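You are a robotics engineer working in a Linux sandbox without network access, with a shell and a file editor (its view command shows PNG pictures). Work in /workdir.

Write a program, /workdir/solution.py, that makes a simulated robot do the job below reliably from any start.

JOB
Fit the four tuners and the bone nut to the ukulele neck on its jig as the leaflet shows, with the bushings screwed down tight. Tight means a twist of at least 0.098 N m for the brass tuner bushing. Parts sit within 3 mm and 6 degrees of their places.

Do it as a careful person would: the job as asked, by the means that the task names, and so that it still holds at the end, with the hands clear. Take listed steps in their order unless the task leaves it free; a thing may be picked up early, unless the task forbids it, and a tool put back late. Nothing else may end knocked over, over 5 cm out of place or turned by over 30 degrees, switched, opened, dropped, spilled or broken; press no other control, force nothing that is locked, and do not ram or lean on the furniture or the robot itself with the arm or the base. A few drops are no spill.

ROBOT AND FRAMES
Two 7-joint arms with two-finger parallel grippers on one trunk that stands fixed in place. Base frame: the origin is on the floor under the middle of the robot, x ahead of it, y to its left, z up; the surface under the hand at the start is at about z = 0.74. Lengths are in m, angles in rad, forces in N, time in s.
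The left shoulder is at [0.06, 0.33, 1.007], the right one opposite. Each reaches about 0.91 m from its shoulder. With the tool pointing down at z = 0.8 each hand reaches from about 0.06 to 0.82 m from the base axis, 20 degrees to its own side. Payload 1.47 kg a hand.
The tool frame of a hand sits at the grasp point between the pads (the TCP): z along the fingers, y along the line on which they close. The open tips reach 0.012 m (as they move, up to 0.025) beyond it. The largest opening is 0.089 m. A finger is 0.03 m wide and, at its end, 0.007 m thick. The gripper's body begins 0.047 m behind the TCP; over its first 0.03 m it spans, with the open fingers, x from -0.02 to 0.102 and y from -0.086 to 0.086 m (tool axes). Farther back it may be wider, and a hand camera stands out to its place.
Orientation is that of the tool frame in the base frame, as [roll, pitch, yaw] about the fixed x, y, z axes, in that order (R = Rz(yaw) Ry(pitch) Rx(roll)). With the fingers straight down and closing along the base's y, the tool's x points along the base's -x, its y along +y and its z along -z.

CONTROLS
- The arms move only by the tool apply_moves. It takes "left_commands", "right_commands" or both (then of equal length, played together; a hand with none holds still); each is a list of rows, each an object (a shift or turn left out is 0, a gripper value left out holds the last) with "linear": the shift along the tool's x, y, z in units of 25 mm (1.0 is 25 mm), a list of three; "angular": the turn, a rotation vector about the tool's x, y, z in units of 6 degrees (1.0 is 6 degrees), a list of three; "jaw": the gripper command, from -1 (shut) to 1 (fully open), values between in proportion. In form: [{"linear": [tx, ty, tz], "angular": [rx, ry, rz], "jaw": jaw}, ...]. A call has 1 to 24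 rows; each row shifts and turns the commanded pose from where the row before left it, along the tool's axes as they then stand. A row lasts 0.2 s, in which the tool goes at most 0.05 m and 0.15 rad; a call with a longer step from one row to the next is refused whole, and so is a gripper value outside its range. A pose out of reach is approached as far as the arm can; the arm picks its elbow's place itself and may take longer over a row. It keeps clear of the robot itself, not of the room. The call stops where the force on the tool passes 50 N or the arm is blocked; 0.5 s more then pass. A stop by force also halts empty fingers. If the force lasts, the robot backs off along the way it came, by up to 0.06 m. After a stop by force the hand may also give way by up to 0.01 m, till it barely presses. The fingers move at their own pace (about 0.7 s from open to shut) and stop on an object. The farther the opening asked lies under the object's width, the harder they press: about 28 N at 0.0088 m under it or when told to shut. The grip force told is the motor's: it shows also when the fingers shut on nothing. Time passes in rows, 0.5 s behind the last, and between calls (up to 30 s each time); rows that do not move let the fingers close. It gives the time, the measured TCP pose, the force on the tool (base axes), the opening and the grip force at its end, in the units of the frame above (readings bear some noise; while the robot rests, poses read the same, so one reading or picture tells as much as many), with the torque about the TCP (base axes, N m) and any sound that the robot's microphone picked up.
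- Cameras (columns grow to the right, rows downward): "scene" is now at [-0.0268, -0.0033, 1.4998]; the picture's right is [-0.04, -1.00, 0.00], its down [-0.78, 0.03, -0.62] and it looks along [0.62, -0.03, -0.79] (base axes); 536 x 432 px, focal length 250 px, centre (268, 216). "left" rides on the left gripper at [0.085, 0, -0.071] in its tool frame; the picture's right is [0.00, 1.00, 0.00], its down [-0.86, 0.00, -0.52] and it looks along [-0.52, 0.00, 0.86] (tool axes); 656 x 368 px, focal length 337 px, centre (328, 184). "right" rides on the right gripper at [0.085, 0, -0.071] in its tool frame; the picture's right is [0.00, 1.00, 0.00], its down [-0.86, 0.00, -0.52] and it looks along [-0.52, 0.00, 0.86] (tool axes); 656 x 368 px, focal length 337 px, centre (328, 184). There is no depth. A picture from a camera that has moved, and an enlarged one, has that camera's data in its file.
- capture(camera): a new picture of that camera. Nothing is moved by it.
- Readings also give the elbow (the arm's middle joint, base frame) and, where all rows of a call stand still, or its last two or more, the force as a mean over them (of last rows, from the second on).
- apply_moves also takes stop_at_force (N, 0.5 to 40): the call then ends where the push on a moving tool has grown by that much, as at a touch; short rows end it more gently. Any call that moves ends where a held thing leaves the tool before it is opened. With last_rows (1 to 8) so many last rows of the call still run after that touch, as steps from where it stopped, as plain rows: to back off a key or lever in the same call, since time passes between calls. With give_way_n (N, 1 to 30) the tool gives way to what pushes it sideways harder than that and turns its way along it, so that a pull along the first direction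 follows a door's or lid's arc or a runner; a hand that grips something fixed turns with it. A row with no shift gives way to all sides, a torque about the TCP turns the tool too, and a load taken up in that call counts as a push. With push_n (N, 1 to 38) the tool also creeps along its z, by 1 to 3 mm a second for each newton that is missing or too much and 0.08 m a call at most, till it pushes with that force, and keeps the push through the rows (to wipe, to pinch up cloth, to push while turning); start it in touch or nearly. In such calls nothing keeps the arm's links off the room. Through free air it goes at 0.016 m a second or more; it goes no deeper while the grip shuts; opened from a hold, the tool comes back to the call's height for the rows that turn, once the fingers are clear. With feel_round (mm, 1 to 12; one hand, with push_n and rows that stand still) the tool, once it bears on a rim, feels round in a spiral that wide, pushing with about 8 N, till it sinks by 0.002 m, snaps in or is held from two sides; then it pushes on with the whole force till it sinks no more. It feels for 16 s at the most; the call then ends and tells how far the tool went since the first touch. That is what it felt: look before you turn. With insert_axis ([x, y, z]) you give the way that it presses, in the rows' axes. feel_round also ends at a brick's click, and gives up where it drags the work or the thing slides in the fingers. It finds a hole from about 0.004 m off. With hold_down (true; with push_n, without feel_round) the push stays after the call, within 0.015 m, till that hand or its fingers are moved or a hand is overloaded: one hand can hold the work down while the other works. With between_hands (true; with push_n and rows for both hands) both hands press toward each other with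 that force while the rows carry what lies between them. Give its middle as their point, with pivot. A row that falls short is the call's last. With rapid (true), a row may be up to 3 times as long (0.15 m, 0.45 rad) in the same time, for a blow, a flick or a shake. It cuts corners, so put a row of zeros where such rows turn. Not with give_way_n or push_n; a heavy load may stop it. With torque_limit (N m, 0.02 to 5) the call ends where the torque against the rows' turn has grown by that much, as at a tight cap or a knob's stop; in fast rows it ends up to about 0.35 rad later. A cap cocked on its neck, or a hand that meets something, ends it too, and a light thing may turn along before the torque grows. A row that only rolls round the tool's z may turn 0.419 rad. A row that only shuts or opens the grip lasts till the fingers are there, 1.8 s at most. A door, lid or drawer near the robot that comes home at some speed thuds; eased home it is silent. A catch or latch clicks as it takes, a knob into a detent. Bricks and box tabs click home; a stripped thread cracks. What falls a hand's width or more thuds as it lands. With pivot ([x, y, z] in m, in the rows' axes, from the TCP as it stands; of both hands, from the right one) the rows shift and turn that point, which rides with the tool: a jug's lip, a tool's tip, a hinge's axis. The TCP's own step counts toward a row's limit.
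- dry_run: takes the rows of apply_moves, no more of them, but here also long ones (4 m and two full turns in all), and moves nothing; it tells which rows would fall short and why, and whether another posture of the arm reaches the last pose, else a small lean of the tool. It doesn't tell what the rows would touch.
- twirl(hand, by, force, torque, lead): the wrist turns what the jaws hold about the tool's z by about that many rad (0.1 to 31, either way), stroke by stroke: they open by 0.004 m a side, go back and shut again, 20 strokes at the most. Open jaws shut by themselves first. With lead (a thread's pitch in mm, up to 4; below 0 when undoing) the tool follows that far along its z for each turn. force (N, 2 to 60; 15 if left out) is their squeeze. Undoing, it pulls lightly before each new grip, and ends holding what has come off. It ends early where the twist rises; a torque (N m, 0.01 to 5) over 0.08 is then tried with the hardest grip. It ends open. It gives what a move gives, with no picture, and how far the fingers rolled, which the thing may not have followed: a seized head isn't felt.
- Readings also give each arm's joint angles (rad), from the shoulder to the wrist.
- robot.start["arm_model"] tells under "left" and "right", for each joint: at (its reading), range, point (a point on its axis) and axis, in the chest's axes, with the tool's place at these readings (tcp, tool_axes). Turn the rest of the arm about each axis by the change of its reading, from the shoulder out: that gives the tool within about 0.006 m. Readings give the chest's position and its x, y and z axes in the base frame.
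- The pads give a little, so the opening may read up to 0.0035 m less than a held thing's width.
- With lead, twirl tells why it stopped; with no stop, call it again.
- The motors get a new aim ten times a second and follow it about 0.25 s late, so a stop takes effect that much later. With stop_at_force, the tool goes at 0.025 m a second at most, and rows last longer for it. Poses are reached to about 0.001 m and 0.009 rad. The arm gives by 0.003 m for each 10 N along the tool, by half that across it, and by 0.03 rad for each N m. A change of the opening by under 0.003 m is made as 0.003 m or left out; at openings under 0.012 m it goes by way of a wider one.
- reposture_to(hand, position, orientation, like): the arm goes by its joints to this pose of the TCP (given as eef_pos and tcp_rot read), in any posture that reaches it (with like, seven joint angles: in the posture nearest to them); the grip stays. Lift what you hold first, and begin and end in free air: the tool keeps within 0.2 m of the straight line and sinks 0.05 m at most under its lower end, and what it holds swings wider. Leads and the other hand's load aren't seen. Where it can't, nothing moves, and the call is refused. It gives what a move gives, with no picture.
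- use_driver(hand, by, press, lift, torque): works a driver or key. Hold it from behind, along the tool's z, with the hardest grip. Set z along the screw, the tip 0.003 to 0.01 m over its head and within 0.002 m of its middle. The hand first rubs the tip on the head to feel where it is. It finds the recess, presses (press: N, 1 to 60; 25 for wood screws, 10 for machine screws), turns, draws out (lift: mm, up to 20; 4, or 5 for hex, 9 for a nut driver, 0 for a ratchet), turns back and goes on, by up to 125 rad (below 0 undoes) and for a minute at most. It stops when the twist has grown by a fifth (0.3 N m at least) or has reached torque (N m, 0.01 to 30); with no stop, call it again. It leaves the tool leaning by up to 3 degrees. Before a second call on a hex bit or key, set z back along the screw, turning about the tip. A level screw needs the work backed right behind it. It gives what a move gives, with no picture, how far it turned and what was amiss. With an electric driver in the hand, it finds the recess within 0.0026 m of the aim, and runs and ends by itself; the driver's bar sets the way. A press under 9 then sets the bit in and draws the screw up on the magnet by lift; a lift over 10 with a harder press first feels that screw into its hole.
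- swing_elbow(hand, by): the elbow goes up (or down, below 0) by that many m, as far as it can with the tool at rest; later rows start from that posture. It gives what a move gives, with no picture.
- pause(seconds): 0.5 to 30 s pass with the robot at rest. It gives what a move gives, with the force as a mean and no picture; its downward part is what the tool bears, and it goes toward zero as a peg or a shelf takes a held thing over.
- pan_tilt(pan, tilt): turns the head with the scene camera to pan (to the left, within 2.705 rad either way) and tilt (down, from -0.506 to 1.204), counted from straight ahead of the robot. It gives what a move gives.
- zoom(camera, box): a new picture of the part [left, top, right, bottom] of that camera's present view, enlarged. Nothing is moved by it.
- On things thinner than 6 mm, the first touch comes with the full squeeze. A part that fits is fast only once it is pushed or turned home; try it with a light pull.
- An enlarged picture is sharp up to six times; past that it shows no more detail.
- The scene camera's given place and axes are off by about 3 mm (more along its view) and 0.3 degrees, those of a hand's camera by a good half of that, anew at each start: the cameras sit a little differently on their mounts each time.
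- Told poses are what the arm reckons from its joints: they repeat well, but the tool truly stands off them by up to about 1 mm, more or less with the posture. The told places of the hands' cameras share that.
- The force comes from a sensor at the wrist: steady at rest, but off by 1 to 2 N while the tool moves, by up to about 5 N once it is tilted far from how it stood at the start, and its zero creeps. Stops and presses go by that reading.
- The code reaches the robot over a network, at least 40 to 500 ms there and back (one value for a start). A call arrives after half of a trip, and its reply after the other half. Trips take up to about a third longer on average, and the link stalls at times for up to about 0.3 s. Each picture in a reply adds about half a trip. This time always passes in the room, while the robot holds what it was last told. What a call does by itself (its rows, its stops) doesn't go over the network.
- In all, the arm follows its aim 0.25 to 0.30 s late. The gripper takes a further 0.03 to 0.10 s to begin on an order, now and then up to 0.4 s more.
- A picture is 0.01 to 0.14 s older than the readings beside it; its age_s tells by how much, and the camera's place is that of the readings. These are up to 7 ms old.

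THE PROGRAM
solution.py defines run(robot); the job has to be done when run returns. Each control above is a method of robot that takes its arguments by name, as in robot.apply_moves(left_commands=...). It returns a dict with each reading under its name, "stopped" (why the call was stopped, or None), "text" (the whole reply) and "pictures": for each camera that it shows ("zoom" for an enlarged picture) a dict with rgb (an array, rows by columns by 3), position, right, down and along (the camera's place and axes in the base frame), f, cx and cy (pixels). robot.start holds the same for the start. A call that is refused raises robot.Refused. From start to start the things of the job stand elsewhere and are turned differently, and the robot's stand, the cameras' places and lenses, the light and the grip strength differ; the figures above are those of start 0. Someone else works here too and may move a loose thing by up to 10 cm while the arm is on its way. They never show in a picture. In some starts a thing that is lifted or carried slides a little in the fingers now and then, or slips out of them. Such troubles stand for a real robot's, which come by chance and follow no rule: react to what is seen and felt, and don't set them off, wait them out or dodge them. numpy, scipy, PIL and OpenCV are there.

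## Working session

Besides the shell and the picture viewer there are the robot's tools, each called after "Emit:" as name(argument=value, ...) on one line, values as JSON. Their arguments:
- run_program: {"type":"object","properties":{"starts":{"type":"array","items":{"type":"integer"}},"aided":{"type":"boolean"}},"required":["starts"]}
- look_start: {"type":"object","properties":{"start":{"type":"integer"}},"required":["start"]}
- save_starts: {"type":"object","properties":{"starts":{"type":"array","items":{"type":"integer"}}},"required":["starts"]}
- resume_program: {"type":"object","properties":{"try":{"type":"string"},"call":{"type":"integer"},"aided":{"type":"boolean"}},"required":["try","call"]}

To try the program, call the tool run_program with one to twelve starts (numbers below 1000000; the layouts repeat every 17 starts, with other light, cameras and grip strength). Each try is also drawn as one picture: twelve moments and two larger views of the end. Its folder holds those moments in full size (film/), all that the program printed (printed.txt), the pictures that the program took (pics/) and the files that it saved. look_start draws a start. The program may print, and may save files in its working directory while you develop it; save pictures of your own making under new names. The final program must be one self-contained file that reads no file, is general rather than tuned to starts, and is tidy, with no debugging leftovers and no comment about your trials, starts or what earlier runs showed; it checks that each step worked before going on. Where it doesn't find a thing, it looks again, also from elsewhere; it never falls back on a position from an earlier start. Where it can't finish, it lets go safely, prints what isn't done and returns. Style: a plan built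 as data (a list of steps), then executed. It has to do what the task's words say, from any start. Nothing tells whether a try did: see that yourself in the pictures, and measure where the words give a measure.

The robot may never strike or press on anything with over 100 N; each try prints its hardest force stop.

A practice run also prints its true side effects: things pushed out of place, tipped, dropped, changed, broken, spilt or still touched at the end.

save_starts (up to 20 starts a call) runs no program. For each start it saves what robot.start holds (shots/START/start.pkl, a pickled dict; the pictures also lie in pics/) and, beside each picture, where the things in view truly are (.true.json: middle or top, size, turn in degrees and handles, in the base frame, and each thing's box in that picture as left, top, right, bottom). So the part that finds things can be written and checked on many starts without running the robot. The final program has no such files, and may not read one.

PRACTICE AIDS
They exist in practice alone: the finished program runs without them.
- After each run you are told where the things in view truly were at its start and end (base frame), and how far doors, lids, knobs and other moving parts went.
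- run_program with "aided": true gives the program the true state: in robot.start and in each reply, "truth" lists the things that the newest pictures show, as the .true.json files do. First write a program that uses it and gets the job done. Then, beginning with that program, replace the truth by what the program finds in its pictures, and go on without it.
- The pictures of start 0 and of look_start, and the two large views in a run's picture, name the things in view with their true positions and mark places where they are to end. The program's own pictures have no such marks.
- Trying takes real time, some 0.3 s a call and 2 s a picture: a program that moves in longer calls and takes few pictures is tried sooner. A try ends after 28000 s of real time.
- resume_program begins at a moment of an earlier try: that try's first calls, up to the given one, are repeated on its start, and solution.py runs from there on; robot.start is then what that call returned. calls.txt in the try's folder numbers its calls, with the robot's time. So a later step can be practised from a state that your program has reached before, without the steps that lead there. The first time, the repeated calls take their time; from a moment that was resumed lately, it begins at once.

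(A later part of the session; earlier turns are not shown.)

```bash
cd /workdir; cat src/e_kinds.py src/f_grasp.py
```

```text
# ---------------------------------------------------------------- kinds of things

# A way to lie: the thing's own direction that points up, how many turn-overs it is from upright,
# and how far off it may be let go and still settle so.
Stance = namedtuple('Stance', 'up rank basin')

# A way to be gripped: the line on which the jaws close, the width, points midway between the faces
# of which the pads must cover a share, and how little it is liked.
Grip = namedtuple('Grip', 'axis width patch share cost')


def polar(slope, bearing=0):
    """The direction at so many degrees from z."""
    return rot(bearing * DEG * Z) @ rot(slope * DEG * Y) @ Z


def attitudes(*rows):
    """Groups of rotations for rows of (direction that points up, degrees till the looks repeat, step)."""
    return [np.array([rot(yaw * DEG * Z) @ rot(swing(unit(up + 1e-6 * X), Z)) for yaw in range(0, period, step)])
            for up, period, step in rows]


def patch(axis, across, heights):
    """Points on the upright plane through the origin that is square to an axis."""
    aside, height = grid(across, heights).T
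    return np.outer(aside, np.cross(Z, axis)) + np.outer(height, Z)


def above(values, limit, width):
    return 0.5 + 0.5 * np.tanh((values - limit) / width)


def brassy(tones):
    """Brass is yellow, or white where it mirrors the lamp."""
    return 0.55 + 0.45 * np.maximum(above(tones[..., 1], 0.8, 0.2), above(tones[..., 0], 5.55, 0.04))


def pale(tones):
    bright, yellow, red = np.moveaxis(tones, -1, 0)
    return 0.4 + 0.6 * above(bright, 4.35, 0.2) * above(-yellow, -0.65, 0.2) * above(red, -0.24, 0.1)


def reddish(tones):
    return 0.5 + 0.5 * above(tones[..., 2], 0.35, 0.15)


def blue(tones):
    return 0.4 + 0.6 * above(-tones[..., 1], 0.2, 0.15)


def any_tint(tones):
    return np.ones(tones.shape[:-1])


@dataclass(eq=False)
class Kind:
    name: str
    shape: Shape
    total: int
    attitudes: list
    tint: callable
    core: float
    least_score: float
    stances: list = ()
    fitting_grips: list = ()
    other_grips: list = ()


TUNER_KIND = Kind(
    'tuner', TUNER, 4,
    attitudes(*[(up, 360, 10) for up in (Z, X, -X, Y, polar(140, -90))]), any_tint, 1, 0.36,
    [Stance(Z, 0, 28 * DEG), Stance(X, 1, 15 * DEG), Stance(-X, 1, 15 * DEG), Stance(Y, 1, 15 * DEG)],
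    [Grip(X, 20, patch(X, range(-7, 8, 2), range(3, 13, 2)), 0.35, 0)],
    [Grip(polar(90, a), 5.8, patch(X, [0], range(22, 39, 2)), 0.5, 1) for a in range(0, 180, 15)])

BUSHING_KIND = Kind(
    'bushing', BUSHING, 4,
    attitudes((Z, 60, 15), (-Z, 60, 15), (polar(96), 360, 20), (polar(104, 90), 360, 20),
              (polar(52), 360, 20), (polar(140), 360, 30)), brassy, 0.75, 0.45,
    [Stance(Z, 0, 24 * DEG), Stance(-Z, 3, 20 * DEG)]
    + [Stance(polar(slope, a), rank, basin * DEG)
       for slope, rank, basin in [(50, 1, 10), (98, 2, 22)] for a in range(0, 360, 10)],
    [Grip(polar(90, a), 12, patch(polar(90, a), range(-3, 4, 2), np.arange(6.5, 11.5)), 0.4, 0)
     for a in (30, 90, 150)],
    [Grip(polar(90, a), 15, patch(polar(90, a), (-1, 0, 1), (3.6, 4.6, 5.6)), 0.85, 1) for a in range(0, 180, 10)]
    + [Grip(polar(90, a), 13, patch(polar(90, a), (-1, 1), np.arange(7.5, 11.5)), 0.5, 5) for a in range(0, 180, 10)]
    + [Grip(Z, 11.5, ring(disc(3.5, sides=12), 5.75), 0.5, 1)])

NUT_KIND = Kind(
    'nut', NUT, 1,
    attitudes((Z, 180, 10), (Y, 180, 10), (X, 180, 20),
              *[(up, 360, 10) for a in (16, 30, 43, 56) for up in (polar(a), polar(90, 90 - a))]), pale, 0.45, 0.42,
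    [Stance(Z, 0, 22 * DEG), Stance(-Z, 0, 22 * DEG), Stance(Y, 1, 30 * DEG), Stance(-Y, 1, 30 * DEG)],
    [Grip(Y, 6, patch(Y, range(-15, 16, 2), range(7, 11)), 0.3, 0)],
    [Grip(X, 36, patch(X, (-2, 0, 2), range(2, 10)), 0.3, 1)]
    + [Grip(axis, width, NUT.middle + grid(range(-6, 7, 2), (-2, 0, 2)) @ [X, side] + x * X, 0.4, 1 + abs(x) / 3)
       for axis, width, side in [(Y, 6, Z), (Z, 10.8, Y)] for x in (-10, 0, 10)])

NECK_KIND = Kind('neck', HEADSTOCK, 1, attitudes((Z, 360, 5)), reddish, 0.6, 0.45, [Stance(Z, 0, 0)],
                 [Grip(X, 34.4 - y / 25, patch(X, range(-12, 13, 4), range(4, 19, 2)) + y * Y, 0.6, (-100 - y) / 20)
                  for y in (-100, -120, -140)])
PLATE_KIND = Kind('pocket plate', PLATE, 1, attitudes((Z, 180, 5)), blue, 0.9, 0.35)


@dataclass(eq=False)
class Thing:
    kind: Kind
    pose: np.ndarray
    fixed: bool = False
    tight: bool = False
    snags: int = 0

    @property
    def middle(self):
        return moved(self.pose, self.kind.shape.middle)

    @property
    def points(self):
        return moved(self.pose, self.kind.shape.points)

    @property
    def body(self):
        return NECK if self.kind is NECK_KIND else self.kind.shape, self.pose

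    def overlaps(self, other):
        shape, pose = self.body
        core = other.points[::5] + 0.15 * (other.middle - other.points[::5])
        return np.mean(shape.distance(moved(inv(pose), core)) < 0) > 0.1


# ---------------------------------------------------------------- heights on the table

CLUTTER_HEIGHT = 25.0


def round_brush(width):
    return cv2.getStructuringElement(cv2.MORPH_ELLIPSE, (width, width))


MAP_CORNER, MAP_SIZE = np.array([100, -650]), np.array([950, 1350])


def map_cells(points):
    cells = (points[..., :2] - MAP_CORNER + 0.5).astype(int).clip(0, MAP_SIZE - 1)
    return cells[..., 0], cells[..., 1]


@lru_cache(40)
def relief(shape, numbers):
    """A window of the map, and how high a shape with that pose stands in it."""
    pose = np.reshape(numbers, (4, 4))
    window = tuple(slice(max(c.min() - 6, 0), min(c.max() + 6, size))
                   for c, size in zip(map_cells(moved(pose, shape.points)), MAP_SIZE))
    x, y = np.float32(np.mgrid[window] + MAP_CORNER[:, None, None])
    heights = np.zeros_like(x)
    for planes in shape.bodies:
        top, bottom = np.full_like(x, np.inf), np.zeros_like(x)
        for a, b, c, d in (planes @ inv(pose)).tolist():
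            level = -(a * x + b * y + d) / (c if abs(c) > 1e-4 else 1e-4)
            top, bottom = (top, np.maximum(bottom, level)) if c < -1e-4 else (np.minimum(top, level), bottom)
        heights = np.maximum(heights, np.where(top > bottom, top, 0))
    return window, heights


class Ground:
    """How high things stand over each square millimetre of the table."""

    def __init__(self, bodies=(), heights=None):
        self.heights = np.full(MAP_SIZE, TABLE, np.float32) if heights is None else heights.copy()
        self._widened = {}
        for shape, pose in bodies:
            window, heights = relief(shape, tuple(pose.flat))
            self.heights[window] = np.maximum(self.heights[window], heights)

    def under(self, points, margin=0):
        """The greatest height within a margin of each point."""
        if margin not in self._widened:
            self._widened[margin] = cv2.dilate(self.heights, round_brush(2 * margin + 1))
        return self._widened[margin][map_cells(points)]

    def room(self, points, margin):
        """How high the lowest of each set of points is over the ground."""
        return (points[..., 2] - self.under(points, margin)).min(-1)

    def levels(self, point, span):
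        """The levels on which a thing could rest near a point."""
        steps = np.linspace(-span, span, 7)
        levels, counts = np.unique(self.under(point[:2] + grid(steps, steps)).round(1), return_counts=True)
        return levels[counts > 3]


def clutter(views, middle):
    """Heights for what is neither bare table nor known, round the jig's middle: low, but rising
    steeply behind the jig where it is wide or unseen. Narrow strips are tape."""
    size = MAP_SIZE // 2
    spots = ring(grid(*map(np.arange, size)) * 2 + 0.5 + MAP_CORNER, TABLE)
    local = spots - middle
    in_front = (abs(local[:, 0] + 180) < 50) & (abs(local[:, 1]) < 190)
    bare, seen, shown = np.zeros((3, len(spots)), bool)
    for camera in ('left', 'right', 'scene'):
        samples, settled = [], seen & (camera == 'scene')
        for view in [v for v in views if v.camera == camera]:
            index = np.flatnonzero(view.shows(spots))
            shown[index] = True
            index = index[~view.covered(spots[index])]
            pixels = view.pixels(spots[index]).round().astype(int)
            blur = np.clip(0.7 * view.focal / abs(view.depth(middle)), 0.3, 1.5)
            samples.append((index, view.tones(blur)[pixels[:, 1], pixels[:, 0], 1:]))
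        if samples:
            index, tints = (np.concatenate(column) for column in zip(*samples))
            like_table = norm(tints - np.median(tints[in_front[index]], axis=0), axis=1) < 0.24
            seen[index] = bare[index[like_table & ~settled[index]]] = True
    foreign = np.uint8((seen & ~bare) | ~shown).reshape(size)
    low = cv2.morphologyEx(foreign, cv2.MORPH_OPEN, round_brush(9))
    whole = cv2.morphologyEx(foreign, cv2.MORPH_CLOSE, round_brush(7))
    wide = cv2.morphologyEx(whole, cv2.MORPH_OPEN, round_brush(31)) * (local[:, 0] > 125).reshape(size)
    heights = TABLE + CLUTTER_HEIGHT * low + np.minimum(4 * cv2.distanceTransform(wide, cv2.DIST_L2, 5), 250)
    return np.kron(heights, np.ones((2, 2))).astype(np.float32)


def judge(views, kind, match, ground):
    """A match, marked down where a side is missing or little shows, where its colour is wrong, and
    where it would float, be buried or perch on the neck."""
    shape = kind.shape
    core = moved(match.pose, shape.middle + kind.core * (shape.points[::5] - shape.middle))
    tones = [v.sample(v.pixels(core[shown])[None])[0] for v in views if (shown := v.shows(core) & ~v.covered(core)).any()]
    if not tones:
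        return match._replace(score=0.0)
    points = moved(match.pose, shape.points)
    buried = np.mean(points[:, 2] < ground.under(points) - 3)
    resting = np.interp(buried, (0.1, 0.4), (1, 0.3)) * np.interp(ground.room(points, 3), (2.5, 6), (1, 0.5))
    resting *= 0.75 if points[:, 2].min() > TABLE + 38 else 1
    enough = min(1, match.count / (0.2 * len(points)))
    colour = kind.tint(np.vstack(tones)).mean()
    return match._replace(score=float((match.score + match.worst) / 2 * enough * resting * colour))


def detect(views, kind, ground, middle, span, tries):
    """Things of a kind that the pictures show near a place, as matches, the best first."""
    shape = kind.shape

    def likely(spots, tones):
        return kind.tint(tones) * np.interp(ground.under(spots, 12), TABLE + np.array([35, 45, 65, 70]), (1, 0.75, 0.75, 0))

    def guesses(view, attitude, spot):
        rise = -((shape.points - shape.middle) @ attitude[2]).min()
        for level in ground.levels(spot, 12 + 0.3 * shape.radius):
            centre = view.spots(view.pixels(spot[None]), level + rise)[0]
            pose = frame(centre - attitude @ shape.middle, attitude)
            points = moved(pose, shape.points)
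            if np.mean(points[:, 2] < ground.under(points) - 3) < 0.3 and ground.room(points, 3) < 3:
                yield centre, pose

    hits = [(score, view, attitude, spot) for view in views for score, attitude, spot
            in search(view, shape, kind.attitudes, TABLE + 20, middle, span, 6, likely)]
    matches, tried = [], []
    for _, *hit in sorted(hits, key=lambda hit: -hit[0]):
        for centre, pose in guesses(*hit):
            best = max([m.score for m in matches if shape.distance(moved(inv(m.pose), [centre]))[0] < 2], default=0)
            near = [other for other in tried if norm(moved(other, shape.middle) - centre) < 6]
            again = len(near) > tries ** 0.5 + 3 or any(np.less(apart(pose, other), (2.5, 0.3)).all() for other in near)
            if best < 1.15 * kind.least_score and not again:
                showing = [v for v in views if v.shows(centre, -20)]
                match = fit([(v, shape) for v in showing], pose, (3, 3, 1), (0.1, 0.1, 0.3))
                matches.append(judge(showing, kind, match, ground))
                tried.append(pose)
        if len(tried) >= tries:
            break
    return sorted(matches, key=lambda m: -m.score)


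def register(views, jig, covers):
    """Fit the jig, then move each camera a little so that all pictures agree on where it is."""
    hide(views, covers)
    match = fit_level(views, JIG, jig)
    for eye in {tuple(view.eye) for view in views}:
        group = [view for view in views if tuple(view.eye) == eye]
        seen = fit([(view, JIG) for view in group], match.pose, (1, 1, 0.5), (0.002,) * 3, reach=2)
        for view in group:
            view.pose = match.pose @ inv(seen.pose) @ view.pose if seen.score > 0.45 else view.pose
    return match


def at_rest(views, kind, pose, ground):
    """Fit a thing anew as it must lie: on a level, and quite upright if it is nearly so."""
    middle = kind.shape.middle
    if kind is NUT_KIND and tilt(pose) > PI / 2:
        pose = pose @ turned(PI * X, middle)
    if tilt(pose) < 10 * DEG:
        pose = turned(swing(pose[:3, 2], Z), moved(pose, middle)) @ pose
    points = moved(pose, kind.shape.points)
    gaps = ground.levels(moved(pose, middle), kind.shape.radius) - points[:, 2].min()
    gap = min(gaps, key=abs)
    if abs(gap) < 2.5:
        pose = raised(pose, gap)
    return fit([(v, kind.shape) for v in views], pose, (2, 2, 0), (0, 0, 0.1), 1.5, pivot=middle).pose


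# ---------------------------------------------------------------- choosing a grasp

def rim(width, length, radius):
    """Points (x, 0, z) round the edge of a finger's plate whose tip is at z = 0."""
    corners = oblong(width, 2 * length, radius, (0, -length))
    points = np.vstack([np.linspace(a, b, int(norm(b - a) / 3) + 1, endpoint=False)
                        for a, b in zip(corners, np.roll(corners, -1, 0))])
    return np.insert(points[points[:, 1] > -length], 1, 0, axis=1)


@cache
def finger_points(width, opening):
    """Points on the space that the fingers take from an opening to a width, in the tool frame."""
    tip, plate = max(fingertip(width), fingertip(opening)), opening / 2 + 6.9
    layers = [rim(31.4, 36, 3.7) + (0, y, tip) for y in np.linspace(width / 2, plate, int((plate - width / 2) / 4) + 2)]
    finger = np.vstack([*layers, rim(19, 28, 6.8) + (0, opening / 2 + 12.3, tip - 8)])
    return np.vstack([finger, finger * (1, -1, 1)])


@cache
def body_points(opening):
    """Points on the rest of the hand: the fingers' roots, their links, the camera and the wrist."""
    tip, half, points = fingertip(opening), opening / 2, []
    for low, high in [((-16, -half - 26, tip - 52), (16, half + 26, tip - 36)),
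                      ((-20, -half - 42, -100), (20, half + 42, tip - 50)),
                      ((0, -45, -100), (102, 45, -47)), ((-50, -50, -250), (50, 50, -95))]:
        box = grid(*[np.linspace(a, b, int((b - a) / 12) + 2) for a, b in zip(low, high)])
        points.append(box[((box == low) | (box == high)).any(1)])
    return np.vstack(points)


def hand_points(opening):
    opening = round(opening)
    return np.vstack([finger_points(opening, opening), body_points(opening)])


def off_pad(points):
    """How far points are outside the outline of a pad whose finger's tip is at z = 0."""
    beyond = np.stack([abs(points[..., 0]) - 11.45, points[..., 2] + 4.4], -1)
    return norm(beyond.clip(0), axis=-1) + beyond.max(-1).clip(None, 0) - 3.3


def crowding(ground, points):
    """A cost for how near sets of finger points come to the ground; endless where they would touch."""
    room = ground.room(points, 1)
    cost = (2.5 - room).clip(0) + 3 * (ground.room(points, 3) < 0) + (ground.room(points, 5) < 0)
    return np.where(room < 0.9, np.inf, cost)


def rough_grips(thing):
    """Grips across a thing wherever its two outermost spots lie opposite each other."""
    grips, points = [], thing.kind.shape.points
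    for bearing in range(0, 180, 10):
        axis = polar(90, bearing) @ thing.pose[:3, :3]
        along = points @ axis
        ends = [points[along > along.max() - 1], points[along < along.min() + 1]]
        if unit(ends[0].mean(0) - ends[1].mean(0)) @ axis > np.cos(25 * DEG):
            spots = np.vstack([(end.mean(0), end[(end @ thing.pose[2, :3]).argmax()]) for end in ends])
            spots += np.outer((along.max() + along.min()) / 2 - spots @ axis, axis)
            grips.append(Grip(axis, round(np.ptp(along)), spots, 0.7, 12))
    return grips


# Where the middle of the fingertips may lie from the middle of a grip, in the tool's axes.
TIP_PLACES = grid(np.arange(-16, 17, 1.6), [0], np.arange(-2, 13, 0.75))

# The pose is the tool's; sequel is what was chosen for afterwards.
Grasp = namedtuple('Grasp', 'cost pose grip opening sequel')


def grasps(thing, ground, grips, pitches, afterwards):
    """Ways to take a thing, the best first. afterwards(axes, places, fingers) gives a further cost and
    a sequel for the tool at each of the places."""
    found = []
    for grip, sign in product(grips, (1, -1)):
        across = sign * thing.pose[:3, :3] @ grip.axis
        down, spots = unit(across[2] * across - Z), moved(thing.pose, grip.patch)
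        centre = spots.mean(0)
        for pitch in pitches if abs(across[2]) < 0.6 else ():
            axes = rot(pitch * DEG * across) @ np.c_[np.cross(across, down), across, down]
            inside = -off_pad((spots - centre) @ axes - TIP_PLACES[:, None])
            covering = (inside / 1.5).clip(0, 1).mean(1) >= grip.share
            tips, depth = TIP_PLACES[covering], inside[covering].clip(0, 5).mean(1)
            local = (thing.points[::3] - centre) @ axes
            proud = local[abs(local[:, 1]) > grip.width / 2 + 0.6]
            free = off_pad(proud - tips[:, None]).min(1, initial=9) > 1.8
            places = centre + (tips - fingertip(grip.width) * Z) @ axes.T
            base = grip.cost + 2 * (5 - depth) + abs(tips[:, 0]) / 6 + abs(pitch) / 20 + 10 * abs(across[2])
            for gap, penalty in ((4, 0), (2.5, 4)):
                opening = max(round(grip.width + 2 * gap), 12)
                hand = finger_points(grip.width, opening)
                free_here = np.flatnonzero(free)
                free_here = free_here[ground.room(places[free_here, None] + hand[::7] @ axes.T, 1) > 0.9]
                if len(free_here):
                    extra, sequels = afterwards(axes, places[free_here], hand)
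                    costs = (base[free_here] + penalty + extra
                             + crowding(ground, places[free_here, None] + hand @ axes.T))
                    best = costs.argmin()
                    pose = frame(places[free_here[best]], axes)
                    way_in = np.vstack([hand[::3] - back * Z for back in (6, 12, 20)])
                    if (costs[best] < np.inf and ground.room(moved(pose, body_points(opening)), 6) > 4
                            and ground.room(moved(pose, way_in), 1) > 0.9):
                        found.append(Grasp(costs[best], pose, grip, opening, sequels[best]))
    return sorted(found, key=lambda grasp: grasp.cost)


def fitting_grasps(thing, ground, goal):
    """Upright grasps with which a thing can be brought to its place: near the middle of the pads,
    or for the neck with the camera over the headstock."""
    carry = goal @ inv(thing.pose)

    def fits_there(axes, places, hand):
        costs = crowding(ground, moved(carry, places[:, None] + hand @ axes.T))
        to_origin = (thing.pose[:3, 3] - places) @ axes[:, 0]
        suits = to_origin > 0 if thing.kind is NECK_KIND else abs(to_origin) < 8.5
        return np.where(suits, costs, np.inf), [None] * len(places)

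    return grasps(thing, ground, thing.kind.fitting_grips, [0], fits_there)


def turning_grasps(thing, ground):
    """Grasps from which a thing can be set down on bare table, as near upright as may be.
    The sequel is the tool's pitch and its height over the table there."""
    pitches = np.arange(-20, 71, 5) * DEG
    ups = np.array([tool((0, 0, 0), 0, pitch)[2, :3] for pitch in pitches])
    stance_ups, ranks, basins = map(np.array, zip(*thing.kind.stances))

    def set_down(axes, places, hand):
        up = ups @ axes.T
        off = np.arccos((up @ thing.pose[:3, :3] @ stance_ups.T).clip(-1, 1)) / basins
        costs = np.where(off < 1, 30 * ranks + 5 * off ** 2, 120 + 5 * off[:, :1]).min(1) + abs(pitches) / (25 * DEG)
        standing = places @ up.T - (thing.points @ up.T).min(0)
        least = np.maximum(1.2 - (hand @ ups.T).min(0), 6 - (body_points(20) @ ups.T).min(0))
        drops = (least - standing).clip(0)
        costs = np.where(drops < 4, costs + 2.5 * drops, np.inf)
        best = np.arange(len(places)), costs.argmin(1)
        return costs[best], np.c_[pitches[best[1]], (standing + drops)[best]]

    grips = [*thing.kind.fitting_grips, *thing.kind.other_grips, *rough_grips(thing)]
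    return grasps(thing, ground, grips, (-20, -15, -10, -5, 0, 5, 10, 15, 20, 35, 50), set_down)
```

```bash
cd /workdir; cat src/a_geom.py src/d_arm.py; export OMP_NUM_THREADS=1 OPENBLAS_NUM_THREADS=1; (timeout 3000 python3 dev/k1.py 0 4 13 > /tmp/k1a.txt 2>&1 &)
```

```text
"""Fit four tuners, their bushings and the bone nut to a ukulele neck on its jig.

The hand cameras find each thing by matching a model of its edges to their pictures. The job is a
list of steps (PLAN, at the end); each step has an action and a check, and is tried again from a
fresh look when its check fails. Lengths are in mm, angles in rad, and poses are 4 x 4 matrices in
the base frame unless told otherwise.
"""
from collections import Counter, namedtuple
from dataclasses import dataclass
from functools import cache, lru_cache
from itertools import product

import cv2
import numpy as np
from numpy.linalg import inv, norm
from numpy.lib.stride_tricks import sliding_window_view
from scipy import ndimage
from scipy.spatial.transform import Rotation


class Trouble(Exception):
    """Something did not go as meant; the step is tried again."""


# ---------------------------------------------------------------- geometry

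X, Y, Z = np.eye(3)
PI = np.pi
DEG = PI / 180


def rot(vector):
    return cv2.Rodrigues(np.array(vector, float))[0]


def rotvec(matrix):
    return Rotation.from_matrix(matrix[:3, :3]).as_rotvec()


def frame(place=(0, 0, 0), axes=np.eye(3)):
    pose = np.eye(4)
    pose[:3, :3], pose[:3, 3] = axes, place
    return pose


def upright(place, yaw=0.0):
    return frame(place, rot(yaw * Z))


def raised(pose, height):
    return frame(height * Z) @ pose


def turned(vector, about=(0, 0, 0)):
    """The motion that turns by a rotation vector about a point."""
    axes = rot(vector)
    return frame(about - axes @ about, axes)


def moved(pose, points):
    return np.asarray(points, float) @ pose[:3, :3].T + pose[:3, 3]


def unit(vectors):
    return np.asarray(vectors, float) / np.maximum(norm(vectors, axis=-1, keepdims=True), 1e-12)


def dot(a, b):
    return (a * b).sum(-1)


def wrap(angle, period=2 * PI):
    return (angle + period / 2) % period - period / 2


def heading(vector):
    return np.arctan2(vector[1], vector[0])


def swing(a, b):
    """The shortest rotation vector that takes direction a to direction b."""
    axis = np.cross(a, b)
    return unit(axis) * np.arctan2(norm(axis), a @ b)


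def tilt(pose):
    return np.arccos(np.clip(pose[2, 2], -1, 1))


def apart(a, b):
    """Distance and angle between two poses."""
    return norm(a[:3, 3] - b[:3, 3]), norm(rotvec(inv(a) @ b))


def grid(*ranges):
    return np.stack(np.meshgrid(*ranges, indexing='ij'), -1).reshape(-1, len(ranges)).astype(float)


# ---------------------------------------------------------------- an arm with its hand and camera

DOWN = np.diag([-1.0, 1.0, -1.0])
CAMERA_LEAN = 0.5435
CAMERA = frame((85, 0, -71), rot(-CAMERA_LEAN * Y) @ rot(PI / 2 * Z))
PICTURE, FOCAL = np.array([656, 368]), 337
WIDE_OPEN = 89.0
TABLE = 740.0


def tool(place, yaw=0.0, pitch=0.0):
    """A pose with the fingers down; at yaw 0 the camera is on the robot's side of them, and
    a pitch above 0 raises it."""
    return frame(place, rot(yaw * Z) @ rot(pitch * Y) @ DOWN)


def lookout(target, distance, bearing, lean, aside=0.0):
    """The tool's pose from which its camera looks along a bearing at a target, leaning from straight down."""
    pose = tool((0, 0, 0), bearing, CAMERA_LEAN - lean)
    return frame(target - moved(pose @ CAMERA, (-aside, 0, distance))) @ pose


def lean_and_yaw(pose):
    lean = swing(-Z, pose[:3, 2])
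    return lean, heading((rot(-lean) @ pose[:3, :3] @ DOWN)[:, 0])


def line(start, goal, step=40.0, turn=None):
    """Poses on the straight way between two poses; turn is the change of yaw, if not the shortest."""
    (lean0, yaw0), (lean1, yaw1) = lean_and_yaw(start), lean_and_yaw(goal)
    turn, way = wrap(yaw1 - yaw0) if turn is None else turn, (goal - start)[:3, 3]
    count = int(max(norm(way) / step, (abs(turn) + norm(lean1 - lean0)) / 0.13)) + 1
    return [frame(start[:3, 3] + way * u, rot(lean0 + (lean1 - lean0) * u) @ rot((yaw0 + turn * u) * Z) @ DOWN)
            for u in np.arange(1, count + 1) / count]


class Arm:
    def __init__(self, robot, side, readings):
        self.robot, self.side, self.readings = robot, side, readings
        self.sign = 1 if side == 'left' else -1
        model = robot.start['arm_model'][side]
        chest = frame(np.multiply(readings['chest position'], 1000), np.array(readings['chest axes']).T)
        self.rest_angles, self.limits = np.array(model['at']), np.array(model['range'])
        self.rest_points = moved(chest, np.multiply(model['point'], 1000))
        self.rest_axes = unit(np.array(model['axis']) @ chest[:3, :3].T)
        self.rest_pose = chest @ frame(np.multiply(model['tcp'], 1000), rot(rotvec(np.array(model['tool_axes']).T)))
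        self.shoulder = self.rest_points[0]
        self.mount = CAMERA
        self.aim = self.pose
        self.load = None
        self.parked = self.still = False

    def read(self, name):
        return np.array(self.readings[f'{self.side}_{name}'], float)

    @property
    def pose(self):
        return frame(self.read('eef_pos') * 1000, Rotation.from_euler('xyz', self.read('tcp_rot')).as_matrix())

    @property
    def angles(self):
        return self.read('joint angles')

    @property
    def opening(self):
        return float(self.read('grip_width')) * 1000

    def forward(self, angles):
        """The tool's pose, and a point and the axis of each joint."""
        chain, points, axes = np.eye(4), [], []
        for change, point, axis in zip(angles - self.rest_angles, self.rest_points, self.rest_axes):
            points.append(moved(chain, point))
            axes.append(chain[:3, :3] @ axis)
            chain = chain @ turned(change * axis, point)
        return chain @ self.rest_pose, np.array(points), np.array(axes)

    def solve(self, goal):
        """Joint angles for a pose with the elbow straight up, or None if it is out of easy reach."""
        if norm(goal[:3, 3] - 250 * goal[:3, 2] - self.shoulder) > 800:
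            return None
        bearing = heading(goal[:3, 3] - 250 * goal[:3, 2] - self.shoulder)
        roll = wrap(self.sign * (lean_and_yaw(goal)[1] - bearing) - PI)
        angles, free = np.array([-self.sign * bearing, 0.1, 0, 1.6, 0, 1.0, roll]), [0, 1, 3, 4, 5, 6]
        for _ in range(25):
            pose, points, axes = self.forward(angles)
            error = np.r_[(goal[:3, 3] - pose[:3, 3]) / 300, rotvec(goal @ inv(pose))]
            if abs(error).max() < 1e-3:
                angles[6] = wrap(angles[6])
                inside = (angles > self.limits[:, 0] + 0.08) & (angles < self.limits[:, 1] - 0.08)
                easy = angles[3] < 2.8 and angles[5] > 0.25 and points[:6, 2].min() > TABLE + 85
                return angles if inside.all() and easy else None
            rates = np.c_[np.cross(axes, pose[:3, 3] - points) / 300, axes][free]
            step = np.linalg.solve(rates @ rates.T + 1e-3 * np.eye(6), rates @ error)
            angles[free] += step / max(1, abs(step).max() / 0.4)
        return None

    def reaches(self, *poses):
        return all(self.solve(pose) is not None for pose in poses)

    def call(self, name, **arguments):
        reply = getattr(self.robot, name)(**arguments)
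        self.readings.update(reply)
        self.parked, self.still = False, name == 'pause'
        return reply

    def rest(self):
        if not self.still:
            self.call('pause', seconds=0.5)

    def play(self, poses, opening=None, **options):
        """Send the tool through poses; tells whether a touch stopped it."""
        for first in range(0, len(poses), 24):
            rows, start = [], self.aim[:3, 3]
            for pose in poses[first:first + 24]:
                step, self.aim = inv(self.aim) @ pose, pose
                rows.append({'linear': (step[:3, 3] / 25).tolist(), 'angular': (rotvec(step) / (6 * DEG)).tolist()})
                if opening is not None:
                    rows[-1]['jaw'] = float(np.clip(2 * opening / WIDE_OPEN - 1, -1, 1))
            stopped = self.call('apply_moves', **{self.side + '_commands': rows}, **options)['stopped'] or ''
            if "row's line" in stopped:
                way = unit(self.aim[:3, 3] - start)
                self.aim = frame(way * (way @ (self.pose - self.aim)[:3, 3])) @ self.aim
            elif stopped or 'push_n' in options:
                self.aim = self.pose
            if self.load and opening is None and self.opening < max(self.load.width - 3, 1):
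                self.load = self.load._replace(width=self.opening)
                raise Trouble(f'the {self.load.thing.kind.name} slipped in the fingers')
            if stopped and not options:
                raise Trouble(f'the {self.side} arm was stopped: {stopped}')
            if stopped:
                return True
        return False

    def wrist_turn(self, goal):
        """The change of yaw to a goal, the way round that the wrist allows."""
        turn, angles = wrap(lean_and_yaw(goal)[1] - lean_and_yaw(self.aim)[1]), self.solve(goal)
        if angles is None:
            return turn
        return turn + 2 * PI * round((self.sign * (angles[6] - self.angles[6]) - turn) / (2 * PI))

    def move(self, goal, step=40.0, **options):
        return self.play(line(self.aim, goal, step), **options)

    def shift(self, way, step=40.0, **options):
        return self.move(frame(way) @ self.aim, step, **options)

    def settle(self, goal):
        """Move to a goal nearby and take out what the arm falls short by."""
        self.move(goal, 10)
        for _ in range(2):
            self.rest()
            error = (goal - self.pose)[:3, 3]
            if norm(error) > 0.5:
                self.shift(error)

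    def set_opening(self, opening):
        if abs(opening - self.opening) > 1.5:
            self.play([self.aim], opening)

    def straighten(self, goal):
        """Go to a pose in free air by the joints, so that the elbow ends straight up."""
        self.call('reposture_to', hand=self.side, position=(goal[:3, 3] / 1000).tolist(),
                  orientation=Rotation.from_matrix(goal[:3, :3]).as_euler('xyz').tolist(),
                  like=self.solve(goal).tolist())
        self.aim = goal

    def look(self, point, width):
        """An enlarged picture round a point, about that wide there."""
        self.rest()
        camera = self.pose @ self.mount
        local = moved(inv(camera), point)
        half = PICTURE / 2 * np.clip(width * FOCAL / local[2] / PICTURE[1], 1 / 6, 1)
        middle = np.clip(PICTURE / 2 + FOCAL * local[:2] / local[2], half, PICTURE - half)
        reply = self.robot.zoom(camera=self.side, box=np.r_[middle - half, middle + half].tolist())
        return View(self.side, reply['pictures']['zoom'], camera, [(fingers(self.opening), self.pose)])

    def calibrate(self):
        """Find how the camera sits on the hand from the outlines of the fingers."""
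        sights = []
        for opening, places in [(WIDE_OPEN, [(0, -48, 0), (0, 48, 0)]), (20, [(0, 0, 12)])]:
            self.set_opening(opening)
            for place in places:
                view = self.look(moved(self.pose, place), 48)
                view.own = []
                sights.append((view, fingers(self.opening + (0.3 if opening < WIDE_OPEN else 0))))
        match = fit(sights, self.pose, (3, 3, 3), (0.004,) * 3, reach=5, outline_only=True)
        if match.score > 0.55:
            self.mount = inv(match.pose) @ self.pose @ self.mount
        return match.score > 0.55
```

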